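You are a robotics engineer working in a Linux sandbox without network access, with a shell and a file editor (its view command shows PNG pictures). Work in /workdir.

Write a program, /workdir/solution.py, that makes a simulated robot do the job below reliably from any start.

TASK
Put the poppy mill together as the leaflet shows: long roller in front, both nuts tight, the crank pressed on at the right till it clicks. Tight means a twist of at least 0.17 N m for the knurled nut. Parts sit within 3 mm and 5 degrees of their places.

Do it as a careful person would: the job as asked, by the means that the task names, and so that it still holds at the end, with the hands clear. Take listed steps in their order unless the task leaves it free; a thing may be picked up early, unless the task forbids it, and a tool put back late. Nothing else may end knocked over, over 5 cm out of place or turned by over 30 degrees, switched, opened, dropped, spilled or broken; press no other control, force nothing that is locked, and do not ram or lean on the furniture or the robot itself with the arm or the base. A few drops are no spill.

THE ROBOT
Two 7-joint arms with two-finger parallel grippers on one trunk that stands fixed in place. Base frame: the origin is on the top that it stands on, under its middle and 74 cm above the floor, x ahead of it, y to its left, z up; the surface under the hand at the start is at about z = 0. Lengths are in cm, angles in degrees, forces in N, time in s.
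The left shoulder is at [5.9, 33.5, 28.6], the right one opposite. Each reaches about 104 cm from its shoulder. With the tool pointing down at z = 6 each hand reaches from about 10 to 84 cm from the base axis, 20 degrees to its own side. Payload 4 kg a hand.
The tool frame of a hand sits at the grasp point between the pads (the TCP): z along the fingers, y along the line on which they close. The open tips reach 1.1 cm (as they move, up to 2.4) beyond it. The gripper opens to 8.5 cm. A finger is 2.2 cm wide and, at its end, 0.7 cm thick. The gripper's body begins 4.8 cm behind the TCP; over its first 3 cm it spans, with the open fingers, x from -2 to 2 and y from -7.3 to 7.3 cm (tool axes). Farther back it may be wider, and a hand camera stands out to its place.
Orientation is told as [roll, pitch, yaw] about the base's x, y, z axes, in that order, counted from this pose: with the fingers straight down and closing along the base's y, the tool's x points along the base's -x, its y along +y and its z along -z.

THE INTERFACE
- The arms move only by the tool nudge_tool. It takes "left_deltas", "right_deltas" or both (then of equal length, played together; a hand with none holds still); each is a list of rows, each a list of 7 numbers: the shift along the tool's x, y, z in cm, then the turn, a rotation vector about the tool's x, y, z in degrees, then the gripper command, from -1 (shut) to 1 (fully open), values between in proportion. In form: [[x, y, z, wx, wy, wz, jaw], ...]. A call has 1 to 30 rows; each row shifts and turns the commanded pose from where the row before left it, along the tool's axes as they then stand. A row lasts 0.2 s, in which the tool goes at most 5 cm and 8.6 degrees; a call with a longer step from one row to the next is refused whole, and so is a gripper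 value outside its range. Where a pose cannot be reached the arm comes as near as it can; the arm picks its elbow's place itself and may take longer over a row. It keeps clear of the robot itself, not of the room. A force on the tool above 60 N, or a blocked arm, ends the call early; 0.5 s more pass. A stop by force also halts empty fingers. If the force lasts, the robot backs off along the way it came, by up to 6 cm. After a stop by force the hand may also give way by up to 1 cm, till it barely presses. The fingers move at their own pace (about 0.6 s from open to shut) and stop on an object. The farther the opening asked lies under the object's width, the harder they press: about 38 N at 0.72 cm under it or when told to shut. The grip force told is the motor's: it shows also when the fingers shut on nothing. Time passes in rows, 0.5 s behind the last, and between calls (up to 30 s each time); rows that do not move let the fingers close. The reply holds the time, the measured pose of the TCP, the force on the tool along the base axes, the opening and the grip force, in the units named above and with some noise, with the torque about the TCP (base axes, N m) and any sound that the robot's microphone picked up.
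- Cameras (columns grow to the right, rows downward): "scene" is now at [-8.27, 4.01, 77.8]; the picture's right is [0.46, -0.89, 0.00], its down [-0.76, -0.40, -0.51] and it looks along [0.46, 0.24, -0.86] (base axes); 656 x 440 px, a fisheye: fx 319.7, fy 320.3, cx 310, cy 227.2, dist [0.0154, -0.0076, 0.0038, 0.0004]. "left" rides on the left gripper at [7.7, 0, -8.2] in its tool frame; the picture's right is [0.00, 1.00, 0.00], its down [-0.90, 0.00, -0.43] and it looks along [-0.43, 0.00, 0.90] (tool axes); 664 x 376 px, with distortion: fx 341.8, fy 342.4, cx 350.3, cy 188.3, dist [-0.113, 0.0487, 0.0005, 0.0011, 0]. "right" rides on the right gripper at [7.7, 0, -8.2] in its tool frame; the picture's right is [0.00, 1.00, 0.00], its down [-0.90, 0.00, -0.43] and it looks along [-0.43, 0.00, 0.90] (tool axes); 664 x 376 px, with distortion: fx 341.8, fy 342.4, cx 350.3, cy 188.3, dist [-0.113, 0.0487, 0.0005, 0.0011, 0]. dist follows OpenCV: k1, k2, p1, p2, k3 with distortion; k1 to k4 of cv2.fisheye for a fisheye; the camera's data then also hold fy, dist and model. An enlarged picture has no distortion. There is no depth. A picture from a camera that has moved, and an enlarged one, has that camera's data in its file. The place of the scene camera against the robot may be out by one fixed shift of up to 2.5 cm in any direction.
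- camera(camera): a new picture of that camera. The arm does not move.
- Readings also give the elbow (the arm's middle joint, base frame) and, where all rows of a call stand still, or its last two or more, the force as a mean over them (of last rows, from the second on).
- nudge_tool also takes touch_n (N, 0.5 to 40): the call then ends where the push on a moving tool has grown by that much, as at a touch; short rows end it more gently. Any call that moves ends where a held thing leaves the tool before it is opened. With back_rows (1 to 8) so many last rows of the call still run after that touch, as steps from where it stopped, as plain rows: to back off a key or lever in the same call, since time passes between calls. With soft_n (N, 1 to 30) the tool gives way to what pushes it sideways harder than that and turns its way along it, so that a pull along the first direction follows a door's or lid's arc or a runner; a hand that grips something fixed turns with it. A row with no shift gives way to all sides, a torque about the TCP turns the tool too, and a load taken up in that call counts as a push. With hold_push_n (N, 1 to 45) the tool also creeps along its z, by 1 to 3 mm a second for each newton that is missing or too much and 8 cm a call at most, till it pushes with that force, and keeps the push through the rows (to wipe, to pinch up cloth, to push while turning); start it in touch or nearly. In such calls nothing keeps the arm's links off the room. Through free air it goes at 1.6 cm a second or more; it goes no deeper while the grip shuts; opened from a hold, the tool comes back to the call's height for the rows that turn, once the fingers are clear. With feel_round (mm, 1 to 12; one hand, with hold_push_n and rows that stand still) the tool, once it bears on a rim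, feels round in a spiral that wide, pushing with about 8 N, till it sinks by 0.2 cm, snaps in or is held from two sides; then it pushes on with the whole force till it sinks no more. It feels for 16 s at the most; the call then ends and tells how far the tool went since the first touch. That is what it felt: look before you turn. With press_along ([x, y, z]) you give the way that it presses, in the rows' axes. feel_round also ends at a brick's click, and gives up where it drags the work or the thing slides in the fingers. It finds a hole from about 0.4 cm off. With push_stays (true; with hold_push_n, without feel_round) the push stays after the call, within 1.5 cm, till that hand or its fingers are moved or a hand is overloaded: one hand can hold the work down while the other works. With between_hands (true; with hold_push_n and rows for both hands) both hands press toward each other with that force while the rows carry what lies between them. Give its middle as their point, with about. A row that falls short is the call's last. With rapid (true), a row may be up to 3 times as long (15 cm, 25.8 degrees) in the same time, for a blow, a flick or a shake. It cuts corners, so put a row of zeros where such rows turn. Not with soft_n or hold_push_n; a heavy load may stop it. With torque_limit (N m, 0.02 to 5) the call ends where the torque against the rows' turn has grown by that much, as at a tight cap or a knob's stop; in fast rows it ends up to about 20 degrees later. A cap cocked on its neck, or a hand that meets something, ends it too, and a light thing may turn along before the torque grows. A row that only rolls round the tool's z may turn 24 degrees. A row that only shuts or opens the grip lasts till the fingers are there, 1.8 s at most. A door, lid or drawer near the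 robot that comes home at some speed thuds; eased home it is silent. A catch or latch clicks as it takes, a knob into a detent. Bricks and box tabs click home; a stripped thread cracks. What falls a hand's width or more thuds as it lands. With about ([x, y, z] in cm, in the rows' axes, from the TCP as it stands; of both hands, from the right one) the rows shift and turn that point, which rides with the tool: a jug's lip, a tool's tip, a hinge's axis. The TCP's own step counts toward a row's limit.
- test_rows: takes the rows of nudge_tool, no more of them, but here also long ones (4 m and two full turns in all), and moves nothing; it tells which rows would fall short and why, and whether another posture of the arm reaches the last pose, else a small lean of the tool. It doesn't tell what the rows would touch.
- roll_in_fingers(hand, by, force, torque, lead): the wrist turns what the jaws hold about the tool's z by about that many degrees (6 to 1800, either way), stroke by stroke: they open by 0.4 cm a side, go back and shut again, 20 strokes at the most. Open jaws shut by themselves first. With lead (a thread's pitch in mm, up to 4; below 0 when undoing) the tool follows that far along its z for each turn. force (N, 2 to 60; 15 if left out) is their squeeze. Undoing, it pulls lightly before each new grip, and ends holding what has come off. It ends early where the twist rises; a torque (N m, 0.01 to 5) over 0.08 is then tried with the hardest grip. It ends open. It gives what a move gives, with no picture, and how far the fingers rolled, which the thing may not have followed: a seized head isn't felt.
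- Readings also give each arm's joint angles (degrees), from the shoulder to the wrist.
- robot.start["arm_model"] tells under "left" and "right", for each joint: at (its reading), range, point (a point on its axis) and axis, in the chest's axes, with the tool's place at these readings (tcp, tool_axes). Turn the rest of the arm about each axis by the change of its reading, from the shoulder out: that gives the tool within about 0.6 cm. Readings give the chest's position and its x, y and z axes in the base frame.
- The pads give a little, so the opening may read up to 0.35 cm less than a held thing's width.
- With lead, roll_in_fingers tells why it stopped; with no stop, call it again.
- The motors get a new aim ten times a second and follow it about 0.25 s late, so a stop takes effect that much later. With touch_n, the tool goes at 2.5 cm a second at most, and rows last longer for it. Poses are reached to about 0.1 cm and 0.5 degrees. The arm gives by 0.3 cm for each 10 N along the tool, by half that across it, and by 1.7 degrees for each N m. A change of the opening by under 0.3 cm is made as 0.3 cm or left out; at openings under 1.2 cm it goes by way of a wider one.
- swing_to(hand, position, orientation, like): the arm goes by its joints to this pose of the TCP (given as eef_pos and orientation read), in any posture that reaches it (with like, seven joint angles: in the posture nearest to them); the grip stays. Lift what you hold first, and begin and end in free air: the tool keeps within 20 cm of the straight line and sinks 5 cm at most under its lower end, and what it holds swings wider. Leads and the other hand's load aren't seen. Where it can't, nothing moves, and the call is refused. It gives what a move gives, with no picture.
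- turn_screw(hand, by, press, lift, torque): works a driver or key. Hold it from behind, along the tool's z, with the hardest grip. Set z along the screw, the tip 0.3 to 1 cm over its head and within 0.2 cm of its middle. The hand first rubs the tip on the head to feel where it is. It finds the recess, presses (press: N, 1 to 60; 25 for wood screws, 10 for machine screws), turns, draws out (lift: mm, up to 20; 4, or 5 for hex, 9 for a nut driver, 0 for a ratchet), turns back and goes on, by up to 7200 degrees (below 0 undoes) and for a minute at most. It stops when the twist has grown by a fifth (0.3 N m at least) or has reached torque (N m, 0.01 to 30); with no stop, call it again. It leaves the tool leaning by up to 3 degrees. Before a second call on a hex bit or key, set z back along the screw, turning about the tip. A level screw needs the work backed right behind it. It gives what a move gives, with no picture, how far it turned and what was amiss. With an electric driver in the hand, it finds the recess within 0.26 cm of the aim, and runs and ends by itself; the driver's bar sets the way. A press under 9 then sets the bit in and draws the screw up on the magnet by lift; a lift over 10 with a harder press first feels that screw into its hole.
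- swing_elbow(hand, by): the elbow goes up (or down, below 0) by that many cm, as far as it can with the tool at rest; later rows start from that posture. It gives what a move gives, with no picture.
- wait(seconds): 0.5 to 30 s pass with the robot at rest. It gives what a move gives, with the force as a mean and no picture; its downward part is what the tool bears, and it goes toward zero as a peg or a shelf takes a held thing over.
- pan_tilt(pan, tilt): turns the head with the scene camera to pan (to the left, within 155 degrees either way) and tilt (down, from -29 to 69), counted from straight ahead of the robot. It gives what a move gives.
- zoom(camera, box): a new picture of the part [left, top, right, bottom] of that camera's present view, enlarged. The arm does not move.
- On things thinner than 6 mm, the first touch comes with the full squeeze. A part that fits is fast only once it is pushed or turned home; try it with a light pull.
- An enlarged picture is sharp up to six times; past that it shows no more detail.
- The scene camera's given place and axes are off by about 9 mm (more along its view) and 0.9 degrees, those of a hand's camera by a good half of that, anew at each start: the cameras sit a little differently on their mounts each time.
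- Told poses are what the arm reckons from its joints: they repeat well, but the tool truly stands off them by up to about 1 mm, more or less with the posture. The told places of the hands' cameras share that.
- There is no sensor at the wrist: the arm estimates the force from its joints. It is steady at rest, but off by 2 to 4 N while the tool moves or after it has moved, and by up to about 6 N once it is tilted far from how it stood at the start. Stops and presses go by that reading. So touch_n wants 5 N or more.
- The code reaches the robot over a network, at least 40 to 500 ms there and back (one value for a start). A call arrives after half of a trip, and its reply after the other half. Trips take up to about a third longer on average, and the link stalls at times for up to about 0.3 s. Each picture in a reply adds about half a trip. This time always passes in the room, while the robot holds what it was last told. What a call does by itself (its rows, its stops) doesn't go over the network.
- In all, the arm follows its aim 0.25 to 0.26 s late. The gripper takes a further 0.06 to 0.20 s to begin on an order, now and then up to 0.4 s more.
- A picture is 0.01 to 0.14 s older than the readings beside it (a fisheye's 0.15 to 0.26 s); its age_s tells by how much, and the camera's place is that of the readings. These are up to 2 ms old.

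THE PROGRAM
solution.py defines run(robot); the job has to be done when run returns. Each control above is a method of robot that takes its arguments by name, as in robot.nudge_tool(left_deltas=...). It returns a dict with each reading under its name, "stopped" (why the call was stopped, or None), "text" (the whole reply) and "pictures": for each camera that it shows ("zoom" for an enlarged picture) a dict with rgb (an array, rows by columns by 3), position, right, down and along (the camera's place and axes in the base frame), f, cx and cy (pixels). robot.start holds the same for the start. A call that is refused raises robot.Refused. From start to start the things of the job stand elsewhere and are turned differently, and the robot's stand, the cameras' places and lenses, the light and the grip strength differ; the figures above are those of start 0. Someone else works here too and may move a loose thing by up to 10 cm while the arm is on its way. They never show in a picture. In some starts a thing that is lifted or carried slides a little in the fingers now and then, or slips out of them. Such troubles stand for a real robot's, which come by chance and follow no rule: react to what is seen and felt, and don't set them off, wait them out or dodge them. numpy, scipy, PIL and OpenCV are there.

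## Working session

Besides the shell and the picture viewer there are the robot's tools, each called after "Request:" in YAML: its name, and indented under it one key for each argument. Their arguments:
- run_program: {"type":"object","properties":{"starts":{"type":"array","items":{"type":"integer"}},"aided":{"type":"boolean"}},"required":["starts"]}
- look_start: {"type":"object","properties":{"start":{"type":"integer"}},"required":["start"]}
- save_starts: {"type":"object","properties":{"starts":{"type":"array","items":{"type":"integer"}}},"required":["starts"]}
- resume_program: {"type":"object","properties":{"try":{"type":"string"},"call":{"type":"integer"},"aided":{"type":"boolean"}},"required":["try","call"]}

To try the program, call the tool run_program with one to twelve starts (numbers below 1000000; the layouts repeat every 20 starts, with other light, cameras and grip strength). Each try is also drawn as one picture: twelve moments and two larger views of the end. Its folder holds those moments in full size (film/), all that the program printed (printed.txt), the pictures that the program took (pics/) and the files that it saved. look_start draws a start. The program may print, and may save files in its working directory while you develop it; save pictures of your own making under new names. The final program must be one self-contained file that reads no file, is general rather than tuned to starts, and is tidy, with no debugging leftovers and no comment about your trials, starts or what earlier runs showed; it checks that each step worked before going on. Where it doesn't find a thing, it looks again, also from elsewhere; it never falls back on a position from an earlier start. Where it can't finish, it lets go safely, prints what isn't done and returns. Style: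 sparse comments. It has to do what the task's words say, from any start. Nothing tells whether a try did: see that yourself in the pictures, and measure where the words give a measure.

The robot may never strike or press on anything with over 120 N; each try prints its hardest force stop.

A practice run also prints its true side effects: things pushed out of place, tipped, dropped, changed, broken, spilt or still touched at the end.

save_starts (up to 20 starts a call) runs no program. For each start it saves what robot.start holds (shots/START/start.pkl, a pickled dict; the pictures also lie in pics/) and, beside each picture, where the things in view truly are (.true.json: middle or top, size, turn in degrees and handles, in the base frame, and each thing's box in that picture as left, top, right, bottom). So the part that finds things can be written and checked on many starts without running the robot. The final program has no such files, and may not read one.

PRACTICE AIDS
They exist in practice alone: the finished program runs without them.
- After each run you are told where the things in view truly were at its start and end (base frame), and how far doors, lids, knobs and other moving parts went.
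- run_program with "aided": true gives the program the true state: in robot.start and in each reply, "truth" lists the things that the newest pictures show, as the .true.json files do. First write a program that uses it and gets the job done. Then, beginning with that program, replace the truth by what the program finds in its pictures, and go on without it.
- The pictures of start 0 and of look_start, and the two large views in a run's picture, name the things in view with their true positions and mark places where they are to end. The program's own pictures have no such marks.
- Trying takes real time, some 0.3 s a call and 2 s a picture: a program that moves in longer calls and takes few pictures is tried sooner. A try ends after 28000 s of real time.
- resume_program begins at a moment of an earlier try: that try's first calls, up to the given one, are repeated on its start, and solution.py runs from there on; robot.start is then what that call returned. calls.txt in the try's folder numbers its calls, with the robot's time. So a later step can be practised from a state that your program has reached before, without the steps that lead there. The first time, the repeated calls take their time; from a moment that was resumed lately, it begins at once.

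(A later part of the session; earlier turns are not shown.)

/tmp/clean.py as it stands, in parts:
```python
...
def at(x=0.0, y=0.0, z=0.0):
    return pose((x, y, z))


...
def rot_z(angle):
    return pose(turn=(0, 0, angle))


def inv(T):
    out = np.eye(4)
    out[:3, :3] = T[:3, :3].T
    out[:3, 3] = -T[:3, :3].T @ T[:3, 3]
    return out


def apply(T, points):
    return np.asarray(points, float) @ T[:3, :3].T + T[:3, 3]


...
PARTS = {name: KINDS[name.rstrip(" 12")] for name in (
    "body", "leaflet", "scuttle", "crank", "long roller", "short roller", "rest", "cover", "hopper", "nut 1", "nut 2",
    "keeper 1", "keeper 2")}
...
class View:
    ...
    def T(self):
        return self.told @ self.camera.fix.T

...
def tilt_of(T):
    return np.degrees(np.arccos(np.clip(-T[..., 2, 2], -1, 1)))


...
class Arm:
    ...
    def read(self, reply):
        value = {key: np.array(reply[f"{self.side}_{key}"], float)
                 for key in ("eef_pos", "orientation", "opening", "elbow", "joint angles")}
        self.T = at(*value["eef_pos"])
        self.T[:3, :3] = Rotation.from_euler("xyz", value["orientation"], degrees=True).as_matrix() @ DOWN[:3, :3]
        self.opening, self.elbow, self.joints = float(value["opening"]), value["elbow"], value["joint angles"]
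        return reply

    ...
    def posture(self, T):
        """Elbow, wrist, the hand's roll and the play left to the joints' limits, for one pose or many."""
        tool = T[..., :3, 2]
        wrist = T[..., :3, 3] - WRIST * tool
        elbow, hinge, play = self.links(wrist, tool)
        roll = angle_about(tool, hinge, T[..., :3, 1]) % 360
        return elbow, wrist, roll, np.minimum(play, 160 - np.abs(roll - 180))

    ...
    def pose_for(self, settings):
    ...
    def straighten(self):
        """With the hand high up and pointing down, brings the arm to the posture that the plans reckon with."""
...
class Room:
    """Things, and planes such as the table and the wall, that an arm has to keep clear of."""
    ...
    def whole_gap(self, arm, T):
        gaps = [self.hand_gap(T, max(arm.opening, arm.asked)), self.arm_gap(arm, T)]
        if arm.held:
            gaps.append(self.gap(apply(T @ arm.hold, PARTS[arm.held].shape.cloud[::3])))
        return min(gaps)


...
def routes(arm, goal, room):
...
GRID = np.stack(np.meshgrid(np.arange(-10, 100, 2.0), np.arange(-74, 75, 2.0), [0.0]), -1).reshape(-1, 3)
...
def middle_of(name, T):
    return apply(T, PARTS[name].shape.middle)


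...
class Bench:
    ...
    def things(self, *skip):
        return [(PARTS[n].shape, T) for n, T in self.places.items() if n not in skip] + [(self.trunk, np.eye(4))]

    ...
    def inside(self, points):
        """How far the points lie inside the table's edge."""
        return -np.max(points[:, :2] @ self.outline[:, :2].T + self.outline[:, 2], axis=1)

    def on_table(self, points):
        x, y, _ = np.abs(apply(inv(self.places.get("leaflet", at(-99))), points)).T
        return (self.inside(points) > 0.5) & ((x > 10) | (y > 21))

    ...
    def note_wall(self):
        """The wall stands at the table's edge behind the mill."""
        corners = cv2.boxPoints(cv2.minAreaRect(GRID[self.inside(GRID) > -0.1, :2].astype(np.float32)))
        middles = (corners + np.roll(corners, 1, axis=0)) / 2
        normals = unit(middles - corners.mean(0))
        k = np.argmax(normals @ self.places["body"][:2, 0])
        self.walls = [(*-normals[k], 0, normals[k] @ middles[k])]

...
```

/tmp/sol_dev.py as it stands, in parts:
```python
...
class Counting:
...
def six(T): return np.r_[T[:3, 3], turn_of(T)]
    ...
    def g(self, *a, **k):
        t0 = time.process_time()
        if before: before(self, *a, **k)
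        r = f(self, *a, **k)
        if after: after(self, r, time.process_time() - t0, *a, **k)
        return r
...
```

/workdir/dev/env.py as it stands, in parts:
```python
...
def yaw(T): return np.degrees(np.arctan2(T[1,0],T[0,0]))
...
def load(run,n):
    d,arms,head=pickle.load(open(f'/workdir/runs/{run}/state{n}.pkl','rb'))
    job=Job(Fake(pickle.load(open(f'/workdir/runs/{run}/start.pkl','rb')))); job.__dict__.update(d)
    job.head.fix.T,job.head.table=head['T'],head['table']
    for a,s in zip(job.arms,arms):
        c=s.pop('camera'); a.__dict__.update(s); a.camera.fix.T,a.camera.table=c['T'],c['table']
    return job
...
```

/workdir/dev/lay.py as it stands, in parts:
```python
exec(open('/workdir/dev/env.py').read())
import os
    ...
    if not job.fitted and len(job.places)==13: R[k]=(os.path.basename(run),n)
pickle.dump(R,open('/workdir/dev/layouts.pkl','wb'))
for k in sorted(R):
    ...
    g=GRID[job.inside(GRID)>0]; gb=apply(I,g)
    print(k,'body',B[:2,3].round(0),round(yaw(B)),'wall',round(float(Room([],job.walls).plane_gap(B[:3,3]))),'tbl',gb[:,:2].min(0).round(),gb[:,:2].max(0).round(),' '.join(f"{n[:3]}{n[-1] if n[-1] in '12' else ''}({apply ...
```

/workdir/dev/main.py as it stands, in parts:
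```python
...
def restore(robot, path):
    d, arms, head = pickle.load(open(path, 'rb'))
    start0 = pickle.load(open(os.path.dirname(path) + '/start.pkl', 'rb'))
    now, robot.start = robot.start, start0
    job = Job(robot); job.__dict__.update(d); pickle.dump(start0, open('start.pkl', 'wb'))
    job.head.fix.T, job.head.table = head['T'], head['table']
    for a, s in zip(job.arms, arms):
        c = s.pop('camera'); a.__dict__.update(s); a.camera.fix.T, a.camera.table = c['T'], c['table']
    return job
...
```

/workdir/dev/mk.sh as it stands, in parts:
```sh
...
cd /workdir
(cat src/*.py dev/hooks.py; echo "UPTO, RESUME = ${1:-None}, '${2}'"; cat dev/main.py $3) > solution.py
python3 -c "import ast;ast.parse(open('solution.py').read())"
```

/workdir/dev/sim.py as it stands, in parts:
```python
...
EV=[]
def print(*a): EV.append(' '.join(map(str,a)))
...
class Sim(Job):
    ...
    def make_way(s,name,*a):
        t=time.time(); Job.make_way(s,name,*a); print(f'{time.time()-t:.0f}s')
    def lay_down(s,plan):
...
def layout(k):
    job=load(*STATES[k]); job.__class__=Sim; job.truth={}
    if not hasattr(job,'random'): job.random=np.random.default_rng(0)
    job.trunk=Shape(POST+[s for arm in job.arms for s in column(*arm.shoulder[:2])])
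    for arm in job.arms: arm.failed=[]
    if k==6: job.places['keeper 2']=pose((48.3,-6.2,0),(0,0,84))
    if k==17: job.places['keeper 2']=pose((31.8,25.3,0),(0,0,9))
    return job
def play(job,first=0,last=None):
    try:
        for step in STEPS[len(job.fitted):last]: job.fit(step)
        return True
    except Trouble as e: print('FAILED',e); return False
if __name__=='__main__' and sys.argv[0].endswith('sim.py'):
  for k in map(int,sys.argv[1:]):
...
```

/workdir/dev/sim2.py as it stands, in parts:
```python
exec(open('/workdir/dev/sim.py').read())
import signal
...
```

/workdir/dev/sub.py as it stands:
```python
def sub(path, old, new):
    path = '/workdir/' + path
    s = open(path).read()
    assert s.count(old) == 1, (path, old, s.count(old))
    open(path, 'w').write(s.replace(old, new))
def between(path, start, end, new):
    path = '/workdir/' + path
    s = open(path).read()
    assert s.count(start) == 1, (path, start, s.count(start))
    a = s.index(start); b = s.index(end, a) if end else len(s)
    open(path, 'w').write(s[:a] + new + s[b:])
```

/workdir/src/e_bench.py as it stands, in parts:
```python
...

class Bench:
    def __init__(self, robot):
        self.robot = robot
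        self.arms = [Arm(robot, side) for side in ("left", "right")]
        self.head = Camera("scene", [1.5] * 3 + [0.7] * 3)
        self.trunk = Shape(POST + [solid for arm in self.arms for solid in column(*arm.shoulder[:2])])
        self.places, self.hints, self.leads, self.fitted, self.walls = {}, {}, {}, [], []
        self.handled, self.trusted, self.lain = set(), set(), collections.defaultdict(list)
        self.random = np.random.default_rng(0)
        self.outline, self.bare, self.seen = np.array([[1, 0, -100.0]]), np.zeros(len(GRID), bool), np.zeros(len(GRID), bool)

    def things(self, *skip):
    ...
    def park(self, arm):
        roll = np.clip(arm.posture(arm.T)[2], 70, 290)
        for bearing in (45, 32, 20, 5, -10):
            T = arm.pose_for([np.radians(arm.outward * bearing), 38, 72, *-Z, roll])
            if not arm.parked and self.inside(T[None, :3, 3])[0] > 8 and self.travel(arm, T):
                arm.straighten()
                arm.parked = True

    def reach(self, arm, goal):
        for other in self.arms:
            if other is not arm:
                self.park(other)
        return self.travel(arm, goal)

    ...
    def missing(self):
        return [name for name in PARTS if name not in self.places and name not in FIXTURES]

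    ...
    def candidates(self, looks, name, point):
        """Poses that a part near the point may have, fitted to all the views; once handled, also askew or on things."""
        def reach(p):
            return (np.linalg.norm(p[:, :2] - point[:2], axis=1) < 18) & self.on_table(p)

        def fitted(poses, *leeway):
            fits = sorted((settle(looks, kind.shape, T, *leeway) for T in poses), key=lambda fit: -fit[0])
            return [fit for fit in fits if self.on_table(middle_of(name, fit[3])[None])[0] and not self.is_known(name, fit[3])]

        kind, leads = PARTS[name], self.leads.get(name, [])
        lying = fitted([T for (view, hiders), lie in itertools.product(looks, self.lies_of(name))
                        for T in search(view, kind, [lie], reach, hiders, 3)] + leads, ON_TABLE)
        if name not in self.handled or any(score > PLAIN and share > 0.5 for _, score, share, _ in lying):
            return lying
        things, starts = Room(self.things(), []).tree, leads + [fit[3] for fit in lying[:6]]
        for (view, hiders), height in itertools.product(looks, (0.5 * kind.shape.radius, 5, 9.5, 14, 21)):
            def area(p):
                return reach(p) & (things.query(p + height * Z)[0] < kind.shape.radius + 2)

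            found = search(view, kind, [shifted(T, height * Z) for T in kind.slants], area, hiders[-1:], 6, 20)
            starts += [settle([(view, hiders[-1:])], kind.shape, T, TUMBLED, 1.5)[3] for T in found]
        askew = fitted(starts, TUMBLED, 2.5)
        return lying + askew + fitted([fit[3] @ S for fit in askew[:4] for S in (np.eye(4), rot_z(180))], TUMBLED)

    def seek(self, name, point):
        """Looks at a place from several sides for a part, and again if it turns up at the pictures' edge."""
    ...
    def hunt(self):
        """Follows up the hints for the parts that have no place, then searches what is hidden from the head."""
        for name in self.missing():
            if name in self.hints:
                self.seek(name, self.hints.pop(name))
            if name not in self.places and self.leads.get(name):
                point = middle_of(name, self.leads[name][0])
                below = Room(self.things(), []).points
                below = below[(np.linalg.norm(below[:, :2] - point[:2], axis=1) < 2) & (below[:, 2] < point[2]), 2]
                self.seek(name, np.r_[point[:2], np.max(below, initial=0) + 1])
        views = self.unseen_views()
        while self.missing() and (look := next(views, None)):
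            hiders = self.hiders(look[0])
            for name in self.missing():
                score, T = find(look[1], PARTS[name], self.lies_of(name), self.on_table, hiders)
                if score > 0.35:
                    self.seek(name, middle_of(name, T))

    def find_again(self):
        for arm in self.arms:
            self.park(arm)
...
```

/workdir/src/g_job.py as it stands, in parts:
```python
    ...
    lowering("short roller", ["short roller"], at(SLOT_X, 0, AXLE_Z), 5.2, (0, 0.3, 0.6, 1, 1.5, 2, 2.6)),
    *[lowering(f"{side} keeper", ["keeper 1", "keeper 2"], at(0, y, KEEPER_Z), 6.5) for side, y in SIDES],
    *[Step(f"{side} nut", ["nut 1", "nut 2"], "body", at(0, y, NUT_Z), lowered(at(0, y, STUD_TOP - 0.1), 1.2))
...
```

```bash
cd /workdir; export OMP_NUM_THREADS=1 OPENBLAS_NUM_THREADS=1; cat > dev/sim3.py <<'EOF'
exec(open('/workdir/dev/sim.py').read())
import signal
class TO(BaseException): pass
def alarm(*a): raise TO
signal.signal(signal.SIGALRM,alarm)
R=pickle.load(open('/workdir/dev/layouts.pkl','rb'))
REL={}
for k in R:
    d=pickle.load(open(f'/workdir/runs/{R[k][0]}/state{R[k][1]}.pkl','rb'))[0]['places']; REL[k]={n:inv(d['body'])@T for n,T in d.items()}
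Arm.raise_elbow=lambda s:False
def case(seed):
    rng=np.random.default_rng(seed); job=load(*R[0]); job.__class__=Sim; job.truth={}
    u=seed%10
    if u<7: B=at(rng.choice([30,35,40,40,45]),rng.choice([-15,-10,-10,-5,0,5,10]))
    elif u<9: B=at(rng.choice([50,55,60]),rng.choice([0,5,10]))@rot_z(90)
    else: B=at(rng.choice([50,55,60]),rng.choice([0,5,-5,-10]))@rot_z(-90)
    corners=apply(B,[(-44,-66,0),(35,-66,0),(35,66,0),(-44,66,0)]); g=GRID[np.all(GRID[:,:2]@ConvexHull(corners[:,:2]).equations[:,:2].T+ConvexHull(corners[:,:2]).equations[:,2]<=0,1)]
    job.outline=ConvexHull(g[:,:2]).equations; job.seen[:]=True; job.bare[:]=True
    job.places={'body':B}; job.note_wall()
    job.places['leaflet']=B@REL[int(rng.integers(20))]['leaflet']
    for name in ['rest','scuttle','hopper','cover','crank','keeper 1','keeper 2','nut 1','nut 2']:
        room=Room(job.things(),job.walls)
        for _ in range(500):
            L=REL[int(rng.integers(20))]; T=L[name]; m=middle_of(name,T)*[1,1,0]
            D=B@at(*(m+rng.normal(0,4,3)*[1,1,0]))@rot_z(rng.uniform(-15,15) if name=='rest' else rng.uniform(0,360))@at(*-m)
            names=[name]+(['long roller','short roller'] if name=='rest' else [])
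            pts=np.vstack([apply(D@L[n],PARTS[n].shape.cloud) for n in names])
            flat=cKDTree(room.points[room.points[:,2]<15,:2]).query(pts[:,:2])[0].min()
            if flat>2 and job.inside(pts).min()>3 and job.on_table(pts).all(): break
        for n in names: job.places[n]=D@L[n]
    for arm in job.arms:
        arm.T=arm.pose_for([np.radians(arm.outward*10),38,72,*-Z,180]); arm.elbow=arm.posture(arm.T)[0]; arm.parked=False; arm.failed=[]
    return job
if __name__=='__main__' and sys.argv[0].endswith('sim3.py'):
  for seed in (range(int(sys.argv[1]),int(sys.argv[2])) if len(sys.argv)==3 else map(int,sys.argv[1].split(','))):
    job=case(seed); EV.clear(); t=time.time(); ok=False; signal.alarm(300); B=job.places['body']
    try: ok=play(job)
    except TO: print('TIMEOUT')
    signal.alarm(0)
    ev=[f'{k} x{len(list(g))}' for k,g in itertools.groupby(EV)]
    builtins.print(seed,'OK ' if ok else 'BAD',B[:2,3].round(),round(yaw(B)),f'{time.time()-t:.0f}s',' | '.join(ev).replace(' x1','')[:330],flush=True)
EOF
(timeout 560 python3 dev/sim3.py 0 40 > /tmp/s3a.txt 2>&1 &) ; timeout 560 python3 dev/sim3.py 40 80 > /tmp/s3b.txt 2>&1; sleep 5; cat /tmp/s3a.txt /tmp/s3b.txt | grep -c OK; cat /tmp/s3a.txt /tmp/s3b.txt | grep -v "OK "
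```

```text
24
8 BAD [60.  0.] 90 237s untaken nut 1 left x3 | lay cra [26.  7.] [0] | 44s | untaken crank left x3 | lay cra [27.  3.] [0] | 40s | untaken crank left x3 | lay cra [31.  2.] [0] | 38s | untaken crank left x3 | lay cra [33.  9.] [0] | 36s | untaken crank left x3 | lay cra [29. 10.] [0] | 36s | untaken crank left x3 | FAILED no success with the crank
47 BAD [50. 10.] 90 59s lay sho [ 44. -20.] [0] | 0s | untaken short roller left x4 | untaken keeper 1 left | untaken keeper 2 left x2 | untaken nut 2 left | crank: neither hand can get hold of the crank x20 | FAILED no success with the crank
```

```bash
cd /workdir; export OMP_NUM_THREADS=1 OPENBLAS_NUM_THREADS=1; cat /tmp/s3a.txt /tmp/s3b.txt | cut -c1-200; cat > dev/m8.py <<'EOF'
exec(open('/workdir/dev/sim3.py').read())
for seed in (8,47):
    job=case(seed); builtins.print(seed,{n:middle_of(n,T)[:2].round().tolist() for n,T in job.places.items()}, six(job.places['crank']), job.walls)
EOF
python3 dev/m8.py
```

```text
0 OK  [45.  0.] 0 13s 
1 OK  [40. -5.] 0 8s 
2 OK  [ 45. -10.] 0 29s untaken short roller left x2
3 OK  [ 45. -15.] 0 8s 
4 OK  [40. 10.] 0 11s 
5 OK  [40.  5.] 0 131s lay kee [44. 52.] [0] | 4s | untaken crank left | 38s | untaken crank left | 43s | lay cra [45. 31.] [0] | 36s
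6 OK  [40. -5.] 0 11s 
7 OK  [60.  5.] 90 93s lay cra [ 38. -15.] [2] | 48s | lay cra [26. -3.] [1] | 37s
8 BAD [60.  0.] 90 237s untaken nut 1 left x3 | lay cra [26.  7.] [0] | 44s | untaken crank left x3 | lay cra [27.  3.] [0] | 40s | untaken crank left x3 | lay cra [31.  2.] [0] | 38s | untaken crank 
40 OK  [40.  5.] 0 12s 
41 OK  [40. 10.] 0 25s lay scu [43. 59.] [0] | 14s
42 OK  [30.  5.] 0 39s lay cra [44. 31.] [0] | 33s
43 OK  [40.  0.] 0 8s 
44 OK  [ 40. -15.] 0 34s lay scu [57. 21.] [0] | 23s
45 OK  [45.  0.] 0 11s 
46 OK  [40. 10.] 0 10s 
47 BAD [50. 10.] 90 59s lay sho [ 44. -20.] [0] | 0s | untaken short roller left x4 | untaken keeper 1 left | untaken keeper 2 left x2 | untaken nut 2 left | crank: neither hand can get hold of the cr
48 OK  [50.  5.] 90 142s scuttle: the left arm finds no clear way | lay scu [ 22. -17.] [0] | scuttle: the left arm finds no clear way | lay scu [ 23. -17.] [0] | scuttle: the left arm finds no clear 
49 OK  [50.  5.] -90 46s untaken long roller right x2 | lay nut [50. 36.] [0] | 4s | untaken nut 1 right | 8s | untaken nut 1 right | 6s | untaken nut 1 right | 5s | untaken nut 1 right | 5s | lay nut
50 OK  [40.  5.] 0 13s lay nut [48. 42.] [0] | 3s
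51 OK  [35. 10.] 0 11s lay nut [46. 48.] [0] | 3s
52 OK  [45.  0.] 0 10s 
53 OK  [ 40. -15.] 0 17s lay nut [24.  6.] [0] | 6s
54 OK  [ 35. -10.] 0 12s lay nut [48. 32.] [0] | 3s
55 OK  [45.  5.] 0 12s lay nut [44. 54.] [0] | 3s
56 OK  [35.  5.] 0 42s lay cra [44. 33.] [0] | 33s
8 {'body': [60.0, 0.0], 'leaflet': [83.0, 26.0], 'rest': [76.0, -28.0], 'long roller': [77.0, -24.0], 'short roller': [76.0, -32.0], 'scuttle': [51.0, -14.0], 'hopper': [25.0, -12.0], 'cover': [82.0, 2.0], 'crank': [87.0, -18.0], 'keeper 1': [52.0, -27.0], 'keeper 2': [31.0, -5.0], 'nut 1': [46.0, 13.0], 'nut 2': [41.0, -13.0]} [ 84.85 -14.18   1.08  88.55 -10.53 -10.72] [(np.float32(-0.0), np.float32(-1.0), 0, np.float32(34.0))]
47 {'body': [50.0, 10.0], 'leaflet': [83.0, 35.0], 'rest': [79.0, -9.0], 'long roller': [81.0, -6.0], 'short roller': [77.0, -13.0], 'scuttle': [49.0, -11.0], 'hopper': [41.0, 31.0], 'cover': [68.0, 13.0], 'crank': [89.0, 6.0], 'keeper 1': [33.0, 8.0], 'keeper 2': [39.0, -5.0], 'nut 1': [19.0, 7.0], 'nut 2': [34.0, -0.0]} [ 92.19   4.29  -0.     0.     0.   149.1 ] [(np.float32(-0.0), np.float32(-1.0), 0, np.float32(44.0))]
```

```bash
cd /workdir; export OMP_NUM_THREADS=1 OPENBLAS_NUM_THREADS=1; python3 - <<'EOF'
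exec(open('dev/sub.py').read())
sub('dev/sim3.py', "B=at(rng.choice([50,55,60]),rng.choice([0,5,10]))@rot_z(90)", "B=at(rng.choice([50,55]),rng.choice([0,5,10]))@rot_z(90)")
sub('dev/sim3.py', "B=at(rng.choice([30,35,40,40,45]),rng.choice([-15,-10,-10,-5,0,5,10]))", "B=at(rng.choice([25,30,35,40,40,45]),rng.choice([-15,-10,-10,-5,0,5]))")
sub('dev/sim3.py', "if flat>2 and", "if flat>2 and np.linalg.norm(pts.mean(0))<82 and")
EOF
nohup python3 dev/sim3.py 100 160 > /tmp/s3a.txt 2>&1 &
python3 dev/sim3.py 160 220 > /tmp/s3b.txt 2>&1; wait; echo done
```

```text
Still running in the background as job /tmp/bash_jobs.1000/da15711c28b0 (pid 21755).
```

```bash
cat /tmp/s3a.txt /tmp/s3b.txt | grep -c "OK "; cat /tmp/s3a.txt /tmp/s3b.txt | grep -v "OK "
```

```text
47
108 BAD [50. 10.] 90 271s untaken keeper 1 left x3 | untaken keeper 2 left | lay nut [26. -6.] [0] | 5s | untaken nut 2 left x5 | untaken crank left | 42s | untaken crank left | 44s | untaken crank left | 43s | lay cra [ 44. -17.] [2] | 43s | lay cra [ 40. -19.] [1] | crank: the left arm finds no clear way | crank: neither hand can get hold of the crank5
114 BAD [25.  0.] 0 109s scuttle: neither hand can get hold of the scuttle x20 | FAILED no success with the scuttle
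117 BAD [50. 10.] 90 136s untaken short roller left x2 | untaken keeper 2 left x2 | untaken keeper 1 left x2 | untaken nut 1 left x6 | lay cra [ 35. -11.] [0] | 34s | crank: the left arm finds no clear way | crank: neither hand can get hold of the crank8 | FAILED no success with the crank
118 BAD [50. 10.] 90 22s untaken long roller left x2 | long roller: the left arm finds no clear way | long roller: neither hand can get hold of the long roller7 | FAILED no success with the long roller
119 BAD [ 55. -10.] -90 124s untaken long roller right | untaken short roller right x3 | untaken keeper 1 right x3 | untaken keeper 2 right | lay kee [50. 22.] [0] | 4s | lay nut [28.  2.] [0] | 4s | untaken nut 2 right x9 | left nut: the right arm finds no clear way | untaken nut 1 right | 4s | untaken nut 1 right | 3s | untaken nut 1 right | 3s | untaken 
123 BAD [25.  0.] 0 128s scuttle: neither hand can get hold of the scuttle x20 | FAILED no success with the scuttle
128 BAD [55.  5.] 90 56s scuttle: the left arm finds no clear way | lay scu [35. -1.] [0] | scuttle: the left arm finds no clear way | lay scu [34. -1.] [0] | short roller: the right arm finds no clear way | lay sho [ 42. -22.] [0] | untaken short roller left x2 | crank: neither hand can get hold of the crank x20 | FAILED no success with the crank
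160 BAD [25. -5.] 0 300s scuttle: the right arm finds no clear way | lay scu [ 9. 15.] [0] | scuttle: the right arm finds no clear way | lay scu [ 9. 14.] [0] | scuttle: the right arm finds no clear way | lay scu [ 9. 13.] [0] | lay scu [43. 33.] [0] | 23s | scuttle: the left arm finds no clear way | lay scu [42. 33.] [0] | scuttle: the left arm finds n
178 BAD [55. 10.] 90 120s untaken short roller left x4 | left keeper: the left arm finds no clear way | lay kee [38. 30.] [0] | left keeper: the left arm finds no clear way | lay kee [38. 30.] [0] | left keeper: the left arm finds no clear way | lay kee [38. 30.] [0] | left keeper: the left arm finds no clear way | lay kee [38. 30.] [0] | left keeper: th
179 BAD [ 60. -10.] -90 102s long roller: the right arm finds no clear way | lay lon [23. -7.] [0] | short roller: the right arm finds no clear way | lay sho [22. -8.] [0] | short roller: the right arm finds no clear way | lay sho [20.  8.] [0] | short roller: the right arm finds no clear way | lay sho [20.  8.] [0] | short roller: the right arm finds no cl
186 BAD [25. -5.] 0 300s lay scu [45.  8.] [0] | 13s | scuttle: the left arm finds no clear way | lay scu [47. 21.] [0] | scuttle: the right arm finds no clear way | lay scu [47. 21.] [0] | scuttle: the left arm finds no clear way | lay scu [46. 21.] [0] | scuttle: the right arm finds no clear way | lay scu [45.  9.] [0] | scuttle: the left arm finds no
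```

```bash
cd /workdir; export OMP_NUM_THREADS=1 OPENBLAS_NUM_THREADS=1; pkill -f sim3.py; cat /tmp/s3a.txt /tmp/s3b.txt | grep "90 " | grep "OK " | cut -c1-250; cat > dev/m8.py <<'EOF'
exec(open('/workdir/dev/sim3.py').read())
_travel=Bench.travel
def travel(s,arm,goal):
    r=_travel(s,arm,goal)
    if not r:
        room=s.room(arm); e,w,roll,play=arm.posture(goal); wall=Room([],s.walls)
        e0,w0,roll0,play0=arm.posture(arm.T)
        builtins.print('  no route',arm.side,arm.held,'from',arm.T[:3,3].round(),f'gap {room.whole_gap(arm,arm.T):.1f} play {play0:.0f} roll {roll0:.0f}','to',goal[:3,3].round(),f'tilt {tilt_of(goal):.0f} roll {roll:.0f} play {play:.0f} gap {room.whole_gap(arm,goal):.1f}', 'other',[ (a.parked,a.T[:3,3].round()) for a in s.arms if a is not arm],'n routes',len(list(itertools.islice(routes(arm,goal,room),3))),flush=True)
    return r
Bench.travel=travel
for seed in map(int,sys.argv[1].split(',')):
    job=case(seed); builtins.print(seed,{n:middle_of(n,T)[:2].round().tolist() for n,T in job.places.items()}, job.walls)
    EV.clear(); signal.alarm(int(sys.argv[2]))
    try: play(job)
    except TO: pass
    signal.alarm(0)
EOF
python3 dev/m8.py 118,178,179 25 | cut -c1-420 | awk '/no route/{n++; if(n>7) next} !/no route/{n=0} {print}'
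```

```text
107 OK  [50.  5.] 90 111s lay scu [25. 21.] [0] | 14s | lay cra [ 51. -26.] [2] | 45s | lay cra [22. -7.] [0] | 39s
109 OK  [55. -5.] -90 30s lay scu [49. 23.] [0] | 17s | lay nut [34. -8.] [0] | 3s | lay nut [48. 24.] [0] | 3s
127 OK  [55.  0.] 90 80s lay cra [ 51. -30.] [2] | 30s | lay cra [ 44. -31.] [0] | 32s | untaken cover left x8
129 OK  [55.  5.] -90 69s lay scu [70. 19.] [0] | 37s | untaken short roller right x2 | lay nut [54. 36.] [0] | 3s | lay nut [54. 36.] [0] | 3s | untaken hopper right x2
167 OK  [55.  0.] 90 102s untaken long roller left x2 | untaken keeper 2 left x6 | untaken nut 1 left x2 | untaken nut 2 left x3 | lay cra [ 51. -30.] [2] | 32s | lay cra [ 44. -31.] [0] | 32s | untaken cover left x5
168 OK  [50.  0.] 90 113s untaken keeper 2 left x2 | untaken keeper 1 left | untaken nut 2 left | untaken nut 1 left7 | lay nut [ 48. -30.] [0] | 3s | lay cra [ 51. -30.] [2] | 37s | lay cra [ 40. -31.] [0] | 34s
169 OK  [60.  5.] -90 143s untaken short roller right x2 | lay nut [38. 28.] [0] | 3s | lay nut [50. 34.] [0] | 3s | untaken crank right0 | 33s | untaken crank right | 33s | lay cra [49. 36.] [0] | 33s | untaken hopper right
177 OK  [55.  5.] 90 103s short roller: the right arm finds no clear way | lay sho [ 44. -22.] [0] | untaken short roller left x2 | lay nut [48. 24.] [0] | right nut: the right arm finds no clear way | lay nut [28.  4.] [0] | lay cra [ 51. -24.] [2] 
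118 {'body': [50.0, 10.0], 'leaflet': [80.0, 33.0], 'rest': [77.0, 3.0], 'long roller': [78.0, 7.0], 'short roller': [78.0, -0.0], 'scuttle': [39.0, -5.0], 'hopper': [24.0, -13.0], 'cover': [45.0, 35.0], 'crank': [67.0, -17.0], 'keeper 1': [16.0, 21.0], 'keeper 2': [25.0, 13.0], 'nut 1': [15.0, 12.0], 'nut 2': [23.0, -0.0]} [(np.float32(-0.0), np.float32(-1.0), 0, np.float32(44.0))]
  no route left None from [43. 26. 41.] gap 3.0 play 12 roll 180 to [74.  6. 12.] tilt 15 roll 139 play 18 gap -3.4 other [(False, array([50.,  4., 17.]))] n routes 0
  no route left None from [43. 26. 41.] gap 3.0 play 12 roll 180 to [74.  6. 12.] tilt 15 roll 319 play 18 gap -3.4 other [(False, array([50.,  4., 17.]))] n routes 0
  no route left long roller from [76.  7.  7.] gap 0.9 play 33 roll 152 to [50.  8. 16.] tilt 15 roll 135 play 31 gap -3.6 other [(False, array([50.,  4., 17.]))] n routes 0
  no route left long roller from [76.  7.  7.] gap 0.9 play 33 roll 152 to [ 42. -19.   6.] tilt 15 roll 143 play 30 gap 0.3 other [(False, array([50.,  4., 17.]))] n routes 0
  no route left long roller from [76.  7.  7.] gap 0.9 play 33 roll 152 to [ 44. -18.   6.] tilt 15 roll 231 play 34 gap -2.4 other [(False, array([50.,  4., 17.]))] n routes 0
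178 {'body': [55.0, 10.0], 'leaflet': [92.0, 36.0], 'rest': [67.0, -11.0], 'long roller': [66.0, -7.0], 'short roller': [69.0, -14.0], 'scuttle': [37.0, -18.0], 'hopper': [31.0, 0.0], 'cover': [55.0, 33.0], 'crank': [82.0, -1.0], 'keeper 1': [34.0, 18.0], 'keeper 2': [16.0, 5.0], 'nut 1': [27.0, 16.0], 'nut 2': [43.0, 7.0]} [(np.float32(-0.0), np.float32(-1.0), 0, np.float32(44.0))]
  no route left None from [43. 26. 41.] gap 3.0 play 12 roll 180 to [ 68. -12.  12.] tilt 15 roll 294 play 10 gap -5.7 other [(False, array([55.,  8., 17.]))] n routes 0
  no route left None from [43. 26. 41.] gap 3.0 play 12 roll 180 to [ 68. -12.  12.] tilt 15 roll 114 play 10 gap -5.7 other [(False, array([55.,  8., 17.]))] n routes 0
  no route left None from [43. 26. 41.] gap 3.0 play 12 roll 180 to [ 68. -12.  12.] tilt 15 roll 294 play 10 gap -5.7 other [(False, array([55.,  8., 17.]))] n routes 0
179 {'body': [60.0, -10.0], 'leaflet': [23.0, -36.0], 'rest': [41.0, 0.0], 'long roller': [41.0, -3.0], 'short roller': [40.0, 4.0], 'scuttle': [63.0, 7.0], 'hopper': [78.0, -23.0], 'cover': [64.0, -33.0], 'crank': [37.0, 15.0], 'keeper 1': [76.0, -2.0], 'keeper 2': [59.0, -25.0], 'nut 1': [78.0, -12.0], 'nut 2': [74.0, -9.0]} [(np.float32(-0.0), np.float32(1.0), 0, np.float32(44.0))]
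  no route right long roller from [42. -3.  7.] gap 0.9 play 34 roll 205 to [60. -8. 16.] tilt 0 roll 205 play 41 gap -5.6 other [(False, array([60., -4., 17.]))] n routes 0
  no route right short roller from [40.  4.  8.] gap 0.9 play 38 roll 212 to [ 60. -13.  16.] tilt 45 roll 148 play 50 gap 0.0 other [(False, array([60., -6., 17.]))] n routes 0
  no route right short roller from [22. -8.  6.] gap 2.8 play 14 roll 207 to [ 60. -13.  16.] tilt 45 roll 328 play 12 gap 0.0 other [(False, array([60., -6., 17.]))] n routes 0
```

```bash
cd /workdir; export OMP_NUM_THREADS=1 OPENBLAS_NUM_THREADS=1; python3 - <<'EOF'
exec(open('dev/sub.py').read())
sub('src/e_bench.py', "for bearing in (45, 32, 20, 5, -10):", "for bearing in (45, 32, 20, 5, -10, -25):")
sub('src/e_bench.py', "if not arm.parked and self.inside(T[None, :3, 3])[0] > 8 and self.travel(arm, T):", "if not arm.parked and (bearing < 0 or self.inside(T[None, :3, 3])[0] > 8) and self.travel(arm, T):")
sub('dev/sim3.py', "np.radians(arm.outward*10)", "np.radians(-arm.outward*20)")
sub('dev/sim3.py', "rng.choice([25,30,35,40,40,45])", "rng.choice([30,30,35,40,40,45])")
EOF
(python3 dev/m8.py 118,178,179,108 130 > /tmp/a.txt &) ; python3 dev/m8.py 117,119,128,47 130 > /tmp/b.txt; sleep 15; cat /tmp/a.txt /tmp/b.txt | sed 's/{.*}//' | cut -c1-260 | awk '/no route/{n++; if(n>6) next} !/no route/{n=0} {print}'
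```

```text
118  [(np.float32(-0.0), np.float32(-1.0), 0, np.float32(44.0))]
  no route left None from [ 45. -16.   8.] gap 3.0 play 24 roll 120 to [ 41. -18.  11.] tilt 1 roll 94 play 37 gap -2.5 other [(True, array([ 43., -26.,  41.]))] n routes 0
178  [(np.float32(-0.0), np.float32(-1.0), 0, np.float32(44.0))]
  no route left None from [43. 26. 41.] gap 3.0 play 12 roll 187 to [ 41. -20.  11.] tilt 1 roll 153 play 31 gap -3.1 other [(True, array([ 43., -26.,  41.]))] n routes 0
  no route left None from [43. 26. 41.] gap 3.0 play 12 roll 187 to [ 41. -20.  11.] tilt 1 roll 153 play 31 gap -3.1 other [(True, array([ 43., -26.,  41.]))] n routes 0
  no route left None from [43. 26. 41.] gap 3.0 play 12 roll 187 to [ 41. -20.  11.] tilt 1 roll 153 play 31 gap -3.1 other [(True, array([ 43., -26.,  41.]))] n routes 0
  no route left None from [43. 26. 41.] gap 3.0 play 12 roll 187 to [ 41. -20.  11.] tilt 1 roll 333 play 7 gap -3.1 other [(True, array([ 43., -26.,  41.]))] n routes 0
  no route left None from [43. 26. 41.] gap 3.0 play 12 roll 187 to [ 41. -20.  11.] tilt 1 roll 333 play 7 gap -3.1 other [(True, array([ 43., -26.,  41.]))] n routes 0
  no route left None from [43. 26. 41.] gap 3.0 play 12 roll 187 to [ 41. -20.  11.] tilt 1 roll 333 play 7 gap -3.1 other [(True, array([ 43., -26.,  41.]))] n routes 0
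117  [(np.float32(-0.0), np.float32(-1.0), 0, np.float32(44.0))]
119  [(np.float32(-0.0), np.float32(1.0), 0, np.float32(44.0))]
128  [(np.float32(-0.0), np.float32(-1.0), 0, np.float32(40.0))]
  no route left scuttle from [31.  1.  9.] gap 3.0 play 30 roll 273 to [ 55. -16.   8.] tilt 0 roll 135 play 10 gap 2.0 other [(True, array([ 43., -26.,  41.]))] n routes 0
  no route left scuttle from [31.  1.  9.] gap 3.0 play 30 roll 273 to [ 40. -18.   9.] tilt 0 roll 273 play 41 gap -2.3 other [(True, array([ 43., -26.,  41.]))] n routes 0
  no route left scuttle from [32.  4.  9.] gap 2.8 play 28 roll 102 to [ 55. -16.   8.] tilt 0 roll 315 play 10 gap 2.0 other [(True, array([ 43., -26.,  41.]))] n routes 0
  no route left scuttle from [32.  4.  9.] gap 2.8 play 28 roll 102 to [ 40. -18.   9.] tilt 0 roll 93 play 41 gap -2.3 other [(True, array([ 43., -26.,  41.]))] n routes 0
  no route right short roller from [ 71. -17.   7.] gap 1.0 play 42 roll 236 to [55.  7. 16.] tilt 21 roll 234 play 30 gap -1.6 other [(True, array([43., 26., 41.]))] n routes 0
  no route left None from [43. 26. 41.] gap 2.1 play 12 roll 135 to [ 42. -22.  11.] tilt 0 roll 183 play 21 gap -3.2 other [(True, array([ 43., -26.,  41.]))] n routes 0
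47  [(np.float32(-0.0), np.float32(-1.0), 0, np.float32(44.0))]
  no route left None from [43. 26. 41.] gap 3.0 play 12 roll 180 to [ 44. -20.  11.] tilt 0 roll 186 play 23 gap -3.0 other [(True, array([ 43., -26.,  41.]))] n routes 0
  no route left None from [43. 26. 41.] gap 3.0 play 12 roll 180 to [ 44. -20.  11.] tilt 0 roll 186 play 23 gap -3.0 other [(True, array([ 43., -26.,  41.]))] n routes 0
```

```bash
cd /workdir; export OMP_NUM_THREADS=1 OPENBLAS_NUM_THREADS=1; python3 - <<'EOF'
exec(open('dev/sub.py').read())
between('src/e_bench.py', "    def park(self, arm):", "    def reach(self, arm, goal):", '''    def park(self, arm):
        """Takes a hand high up and outward, but not past the table's ends."""
        roll, body = np.clip(arm.posture(arm.T)[2], 70, 290), self.places.get("body", at(40))
        for bearing in (45, 32, 20, 5, -10, -25):
            T = arm.pose_for([np.radians(arm.outward * bearing), 38, 72, *-Z, roll])
            abreast = apply(body, apply(inv(body), T[None, :3, 3]) * [0, 1, 0])
            if not arm.parked and (bearing < 0 or self.inside(abreast)[0] > 8) and self.travel(arm, T):
                arm.straighten()
                arm.parked = True

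''')
EOF
cat >> dev/sim3.py <<'EOF'
EOF
S=$(python3 -c "print(','.join(str(10*k+u) for k in range(10,20) for u in (7,8,9) if (k+u)%2))"); T=$(python3 -c "print(','.join(str(10*k+u) for k in range(10,20) for u in (7,8,9) if not (k+u)%2))")
nohup python3 dev/sim3.py $S > /tmp/s3a.txt 2>&1 &
python3 dev/sim3.py $T > /tmp/s3b.txt 2>&1; wait; echo done
```

```text
Still running in the background as job /tmp/bash_jobs.1000/f0fcca5ad2ae (pid 22357).
```

```bash
sleep 200; cat /tmp/s3a.txt /tmp/s3b.txt | sort -n | cut -c1-300
```

```text
107 OK  [50.  5.] 90 136s lay scu [25. 21.] [0] | 30s | lay cra [ 51. -26.] [2] | 57s | lay cra [22. -7.] [0] | 33s
108 OK  [50. 10.] 90 119s lay nut [26. -6.] [0] | 6s | lay cra [ 44. -17.] [2] | 46s | lay cra [25. -2.] [1] | 30s
109 OK  [55. -5.] -90 54s lay scu [49. 23.] [0] | 24s | lay nut [34. -8.] [0] | 3s | lay nut [48. 24.] [0] | 12s
117 OK  [50. 10.] 90 75s lay cra [ 27. -10.] [0] | 37s
118 OK  [50. 10.] 90 93s lay cra [ 68. -15.] [2] | 31s | lay cra [ 40. -19.] [1] | 33s
119 OK  [ 55. -10.] -90 87s lay nut [28.  2.] [0] | 4s | lay nut [50. 20.] [0] | 4s | lay cra [25. -2.] [0] | 39s
127 BAD [55.  0.] 90 300s lay cra [ 51. -30.] [2] | 62s | lay cra [ 44. -31.] [0] | 61s | TIMEOUT
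128 BAD [55.  5.] 90 65s short roller: the right arm finds no clear way | lay sho [ 42. -22.] [0] | crank: neither hand can get hold of the crank x20 | FAILED no success with the crank
129 BAD [55.  5.] -90 300s lay scu [70. 19.] [0] | 61s | untaken short roller right x2 | lay nut [54. 36.] [0] | 27s | lay nut [54. 36.] [0] | 23s | TIMEOUT
137 OK  [50. 10.] 90 74s lay cra [22. -5.] [0] | 38s
138 OK  [55.  5.] 90 122s short roller: the right arm finds no clear way | lay sho [ 36. -16.] [0] | lay cra [ 36. -17.] [2] | 41s | lay cra [27.  0.] [1] | 38s
139 BAD [55.  5.] -90 300s untaken keeper 1 right x6 | lay kee [52. 34.] [0] | 26s | lay nut [52. 34.] [0] | 26s | untaken crank right x4 | TIMEOUT
147 OK  [50. 10.] 90 126s lay hop [ 62. -18.] [0] | 8s | lay cra [ 44. -17.] [2] | 53s | lay cra [25. -2.] [1] | 38s
148 OK  [50.  5.] 90 56s lay cra [23.  3.] [0] | 36s
157 BAD [50.  0.] 90 300s short roller: the right arm finds no clear way | lay sho [ 48. -30.] [0] | short roller: the right arm finds no clear way | lay sho [ 48. -30.] [0] | untaken short roller left | untaken keeper 1 right | right nut: the right arm finds no clear way | lay nut [24.  6.] [0] | T
159 OK  [ 60. -10.] -90 47s lay nut [16. 10.] [0] | 3s | lay nut [58. 22.] [0] | 3s
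```

```bash
ps aux --sort=-%cpu | head -6 | cut -c1-150; free -m | head -2
```

```text
USER       PID %CPU %MEM    VSZ   RSS TTY      STAT START   TIME COMMAND
root         1  0.3  0.3  67796 14780 ?        S<Ll Dec28   4:08 /process_api --firecracker-init --addr 0.0.0.0:2024 --max-ws-buffer-size 32768 --bloc
root      9826  0.2  0.0      0     0 ?        I    Dec28   2:11 [kdamond.0]
               total        used        free      shared  buff/cache   available
Mem:            3984         482        3413          13         346        3502
```

```bash
cd /workdir; export OMP_NUM_THREADS=1 OPENBLAS_NUM_THREADS=1; pkill -f sim3.py; sleep 1; (python3 dev/m8.py 157,128 200 > /tmp/a.txt &) ; python3 dev/m8.py 139,129 200 > /tmp/b.txt; sleep 5; cat /tmp/a.txt /tmp/b.txt | sed 's/\[(np.*//' | cut -c1-400 | awk '/no route/{n++; if(n>8) next} !/no route/{n=0} {print}'
```

```text
157 {'body': [50.0, 0.0], 'leaflet': [79.0, 28.0], 'rest': [64.0, -18.0], 'long roller': [62.0, -15.0], 'short roller': [66.0, -21.0], 'scuttle': [40.0, -23.0], 'hopper': [25.0, -17.0], 'cover': [78.0, -4.0], 'crank': [77.0, -20.0], 'keeper 1': [37.0, 25.0], 'keeper 2': [26.0, 1.0], 'nut 1': [16.0, 9.0], 'nut 2': [23.0, 7.0]} 
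  no route left None from [42. 20. 41.] gap -2.7 play 12 roll 180 to [33. 60. 41.] tilt 0 roll 180 play 12 gap -35.0 other [(False, array([ 42., -20.,  41.]))] n routes 0
  no route left None from [42. 20. 41.] gap -2.7 play 12 roll 180 to [38. 53. 41.] tilt 0 roll 180 play 12 gap -27.5 other [(False, array([ 42., -20.,  41.]))] n routes 0
  no route left None from [42. 20. 41.] gap -2.7 play 12 roll 180 to [42. 46. 41.] tilt 0 roll 180 play 12 gap -19.7 other [(False, array([ 42., -20.,  41.]))] n routes 0
  no route left None from [42. 20. 41.] gap -2.7 play 12 roll 180 to [44. 36. 41.] tilt 0 roll 180 play 12 gap -9.9 other [(False, array([ 42., -20.,  41.]))] n routes 0
  no route left None from [42. 20. 41.] gap -2.7 play 12 roll 180 to [43. 26. 41.] tilt 0 roll 180 play 12 gap -3.9 other [(False, array([ 42., -20.,  41.]))] n routes 0
  no route left None from [42. 20. 41.] gap -2.7 play 12 roll 180 to [40. 17. 41.] tilt 0 roll 180 play 12 gap -2.2 other [(False, array([ 42., -20.,  41.]))] n routes 0
  no route left None from [42. 20. 41.] gap -2.7 play 12 roll 180 to [33. 60. 41.] tilt 0 roll 180 play 12 gap -35.0 other [(False, array([ 37., -27.,   9.]))] n routes 0
  no route left None from [42. 20. 41.] gap -2.7 play 12 roll 180 to [38. 53. 41.] tilt 0 roll 180 play 12 gap -27.5 other [(False, array([ 37., -27.,   9.]))] n routes 0
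128 {'body': [55.0, 5.0], 'leaflet': [74.0, 29.0], 'rest': [73.0, -14.0], 'long roller': [76.0, -12.0], 'short roller': [71.0, -17.0], 'scuttle': [34.0, -3.0], 'hopper': [44.0, 20.0], 'cover': [78.0, 5.0], 'crank': [88.0, -11.0], 'keeper 1': [22.0, 9.0], 'keeper 2': [24.0, -13.0], 'nut 1': [34.0, 14.0], 'nut 2': [14.0, -7.0]} 
  no route left None from [55. -1. 17.] gap 2.6 play 39 roll 145 to [33. 60. 41.] tilt 0 roll 145 play 12 gap -29.8 other [(True, array([ 33., -60.,  41.]))] n routes 0
  no route left None from [55. -1. 17.] gap 2.6 play 39 roll 145 to [38. 53. 41.] tilt 0 roll 145 play 12 gap -22.7 other [(True, array([ 33., -60.,  41.]))] n routes 0
  no route left None from [55. -1. 17.] gap 2.6 play 39 roll 145 to [42. 46. 41.] tilt 0 roll 145 play 12 gap -15.4 other [(True, array([ 33., -60.,  41.]))] n routes 0
  no route left None from [55. -1. 17.] gap 2.6 play 39 roll 145 to [44. 36. 41.] tilt 0 roll 145 play 12 gap -5.2 other [(True, array([ 33., -60.,  41.]))] n routes 0
  no route right short roller from [ 71. -17.   7.] gap 1.0 play 42 roll 236 to [55.  7. 16.] tilt 21 roll 234 play 30 gap -1.5 other [(True, array([43., 26., 41.]))] n routes 0
  no route left None from [55. 11. 17.] gap 2.5 play 47 roll 195 to [33. 60. 41.] tilt 0 roll 195 play 12 gap -28.1 other [(True, array([ 33., -60.,  41.]))] n routes 0
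  no route left None from [55. 11. 17.] gap 2.5 play 47 roll 195 to [38. 53. 41.] tilt 0 roll 195 play 12 gap -20.7 other [(True, array([ 33., -60.,  41.]))] n routes 0
  no route left None from [55. 11. 17.] gap 2.5 play 47 roll 195 to [42. 46. 41.] tilt 0 roll 195 play 12 gap -13.5 other [(True, array([ 33., -60.,  41.]))] n routes 0
139 {'body': [55.0, 5.0], 'leaflet': [28.0, -23.0], 'rest': [38.0, 29.0], 'long roller': [37.0, 26.0], 'short roller': [37.0, 33.0], 'scuttle': [54.0, 32.0], 'hopper': [78.0, 18.0], 'cover': [33.0, -1.0], 'crank': [25.0, 15.0], 'keeper 1': [71.0, -16.0], 'keeper 2': [75.0, 4.0], 'nut 1': [80.0, -3.0], 'nut 2': [72.0, 11.0]} 
  no route right None from [ 42. -20.  41.] gap -6.7 play 12 roll 180 to [ 33. -60.  41.] tilt 0 roll 180 play 12 gap -39.0 other [(False, array([42., 20., 41.]))] n routes 0
  no route right None from [ 42. -20.  41.] gap -6.7 play 12 roll 180 to [ 38. -53.  41.] tilt 0 roll 180 play 12 gap -31.5 other [(False, array([42., 20., 41.]))] n routes 0
  no route right None from [ 42. -20.  41.] gap -6.7 play 12 roll 180 to [ 42. -46.  41.] tilt 0 roll 180 play 12 gap -23.7 other [(False, array([42., 20., 41.]))] n routes 0
  no route right None from [ 42. -20.  41.] gap -6.7 play 12 roll 180 to [ 44. -36.  41.] tilt 0 roll 180 play 12 gap -13.9 other [(False, array([42., 20., 41.]))] n routes 0
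  no route right None from [ 42. -20.  41.] gap -6.7 play 12 roll 180 to [ 43. -26.  41.] tilt 0 roll 180 play 12 gap -7.8 other [(False, array([42., 20., 41.]))] n routes 0
  no route right None from [ 42. -20.  41.] gap -6.7 play 12 roll 180 to [ 40. -17.  41.] tilt 0 roll 180 play 12 gap -6.2 other [(False, array([42., 20., 41.]))] n routes 0
  no route right None from [ 42. -20.  41.] gap -6.7 play 12 roll 180 to [ 33. -60.  41.] tilt 0 roll 180 play 12 gap -39.0 other [(False, array([54., 37.,  9.]))] n routes 0
  no route right None from [ 42. -20.  41.] gap -6.7 play 12 roll 180 to [ 38. -53.  41.] tilt 0 roll 180 play 12 gap -31.5 other [(False, array([54., 37.,  9.]))] n routes 0
129 {'body': [55.0, 5.0], 'leaflet': [28.0, -23.0], 'rest': [33.0, 5.0], 'long roller': [31.0, 2.0], 'short roller': [33.0, 9.0], 'scuttle': [74.0, 21.0], 'hopper': [64.0, -19.0], 'cover': [41.0, 25.0], 'crank': [21.0, 15.0], 'keeper 1': [73.0, 3.0], 'keeper 2': [61.0, 30.0], 'nut 1': [74.0, -6.0], 'nut 2': [80.0, 14.0]} 
  no route right None from [ 42. -20.  41.] gap -6.7 play 12 roll 180 to [ 33. -60.  41.] tilt 0 roll 180 play 12 gap -39.0 other [(False, array([42., 20., 41.]))] n routes 0
  no route right None from [ 42. -20.  41.] gap -6.7 play 12 roll 180 to [ 38. -53.  41.] tilt 0 roll 180 play 12 gap -31.5 other [(False, array([42., 20., 41.]))] n routes 0
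  no route right None from [ 42. -20.  41.] gap -6.7 play 12 roll 180 to [ 42. -46.  41.] tilt 0 roll 180 play 12 gap -23.7 other [(False, array([42., 20., 41.]))] n routes 0
  no route right None from [ 42. -20.  41.] gap -6.7 play 12 roll 180 to [ 44. -36.  41.] tilt 0 roll 180 play 12 gap -13.9 other [(False, array([42., 20., 41.]))] n routes 0
  no route right None from [ 42. -20.  41.] gap -6.7 play 12 roll 180 to [ 43. -26.  41.] tilt 0 roll 180 play 12 gap -7.8 other [(False, array([42., 20., 41.]))] n routes 0
  no route right None from [ 42. -20.  41.] gap -6.7 play 12 roll 180 to [ 40. -17.  41.] tilt 0 roll 180 play 12 gap -6.2 other [(False, array([42., 20., 41.]))] n routes 0
  no route right None from [ 42. -20.  41.] gap -6.7 play 12 roll 180 to [ 33. -60.  41.] tilt 0 roll 180 play 12 gap -39.0 other [(False, array([70., 22.,  8.]))] n routes 0
  no route right None from [ 42. -20.  41.] gap -6.7 play 12 roll 180 to [ 38. -53.  41.] tilt 0 roll 180 play 12 gap -31.5 other [(False, array([70., 22.,  8.]))] n routes 0
```

```bash
cd /workdir; export OMP_NUM_THREADS=1 OPENBLAS_NUM_THREADS=1; python3 - <<'EOF'
exec(open('dev/sub.py').read())
sub('src/e_bench.py', 'self.places.get("body", at(40))', 'self.places.get("body", np.eye(4))')
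sub('src/e_bench.py', """                    self.seek(name, middle_of(name, T))

    def find_again""", """                    self.seek(name, middle_of(name, T))
        self.upset.update(self.missing())

    def find_again""")
sub('src/e_bench.py', "once handled, also askew or on things", "if upset, also askew or on things")
import re,glob
for f in glob.glob('src/*.py')+['dev/hooks.py','dev/sim2.py']:
    s=open(f).read(); t=s.replace('.handled','.upset')
    if s!=t: open(f,'w').write(t)
sub('src/e_bench.py', """class Bench:
""", """class Bench:
    \"\"\"upset: parts that may lie in any way. trusted: parts whose place was seen from close by.\"\"\"

""")
sub('dev/env.py', "job.__dict__.update(d)\n", "job.__dict__.update(d); job.upset=d.get('handled',job.upset)\n")
sub('dev/hooks.py', "job.__dict__.update(d);", "job.__dict__.update(d); job.upset = d.get('handled', job.upset);")
EOF
grep -n "upset\|handled" src/*.py | cut -c1-170
nohup python3 dev/sim2.py 140 260 > /tmp/s2a.txt 2>&1 &
python3 dev/sim2.py 260 380 > /tmp/s2b.txt 2>&1; wait; echo done
```

```text
src/e_bench.py:29:    """upset: parts that may lie in any way. trusted: parts whose place was seen from close by."""
src/e_bench.py:37:        self.upset, self.trusted, self.lain = set(), set(), collections.defaultdict(list)
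src/e_bench.py:298:        return kind.lies if name in self.upset or "roller" in name else kind.lies[:kind.usual]
src/e_bench.py:306:        """Poses that a part near the point may have, fitted to all the views; if upset, also askew or on things."""
src/e_bench.py:317:        if name not in self.upset or any(score > PLAIN and share > 0.5 for _, score, share, _ in lying):
src/e_bench.py:332:            looks = self.look_round(point, 3 if name in self.upset else 2)
src/e_bench.py:364:        self.upset.update(self.missing())
src/f_handle.py:246:        self.upset.add(name)
Still running in the background as job /tmp/bash_jobs.1000/373ab176bb93 (pid 22757).Traceback (most recent call last):
  File "<stdin>", line 20, in <module>
  File "<string>", line 4, in sub
AssertionError: ('/workdir/dev/hooks.py', 'job.__dict__.update(d);', 0)
```

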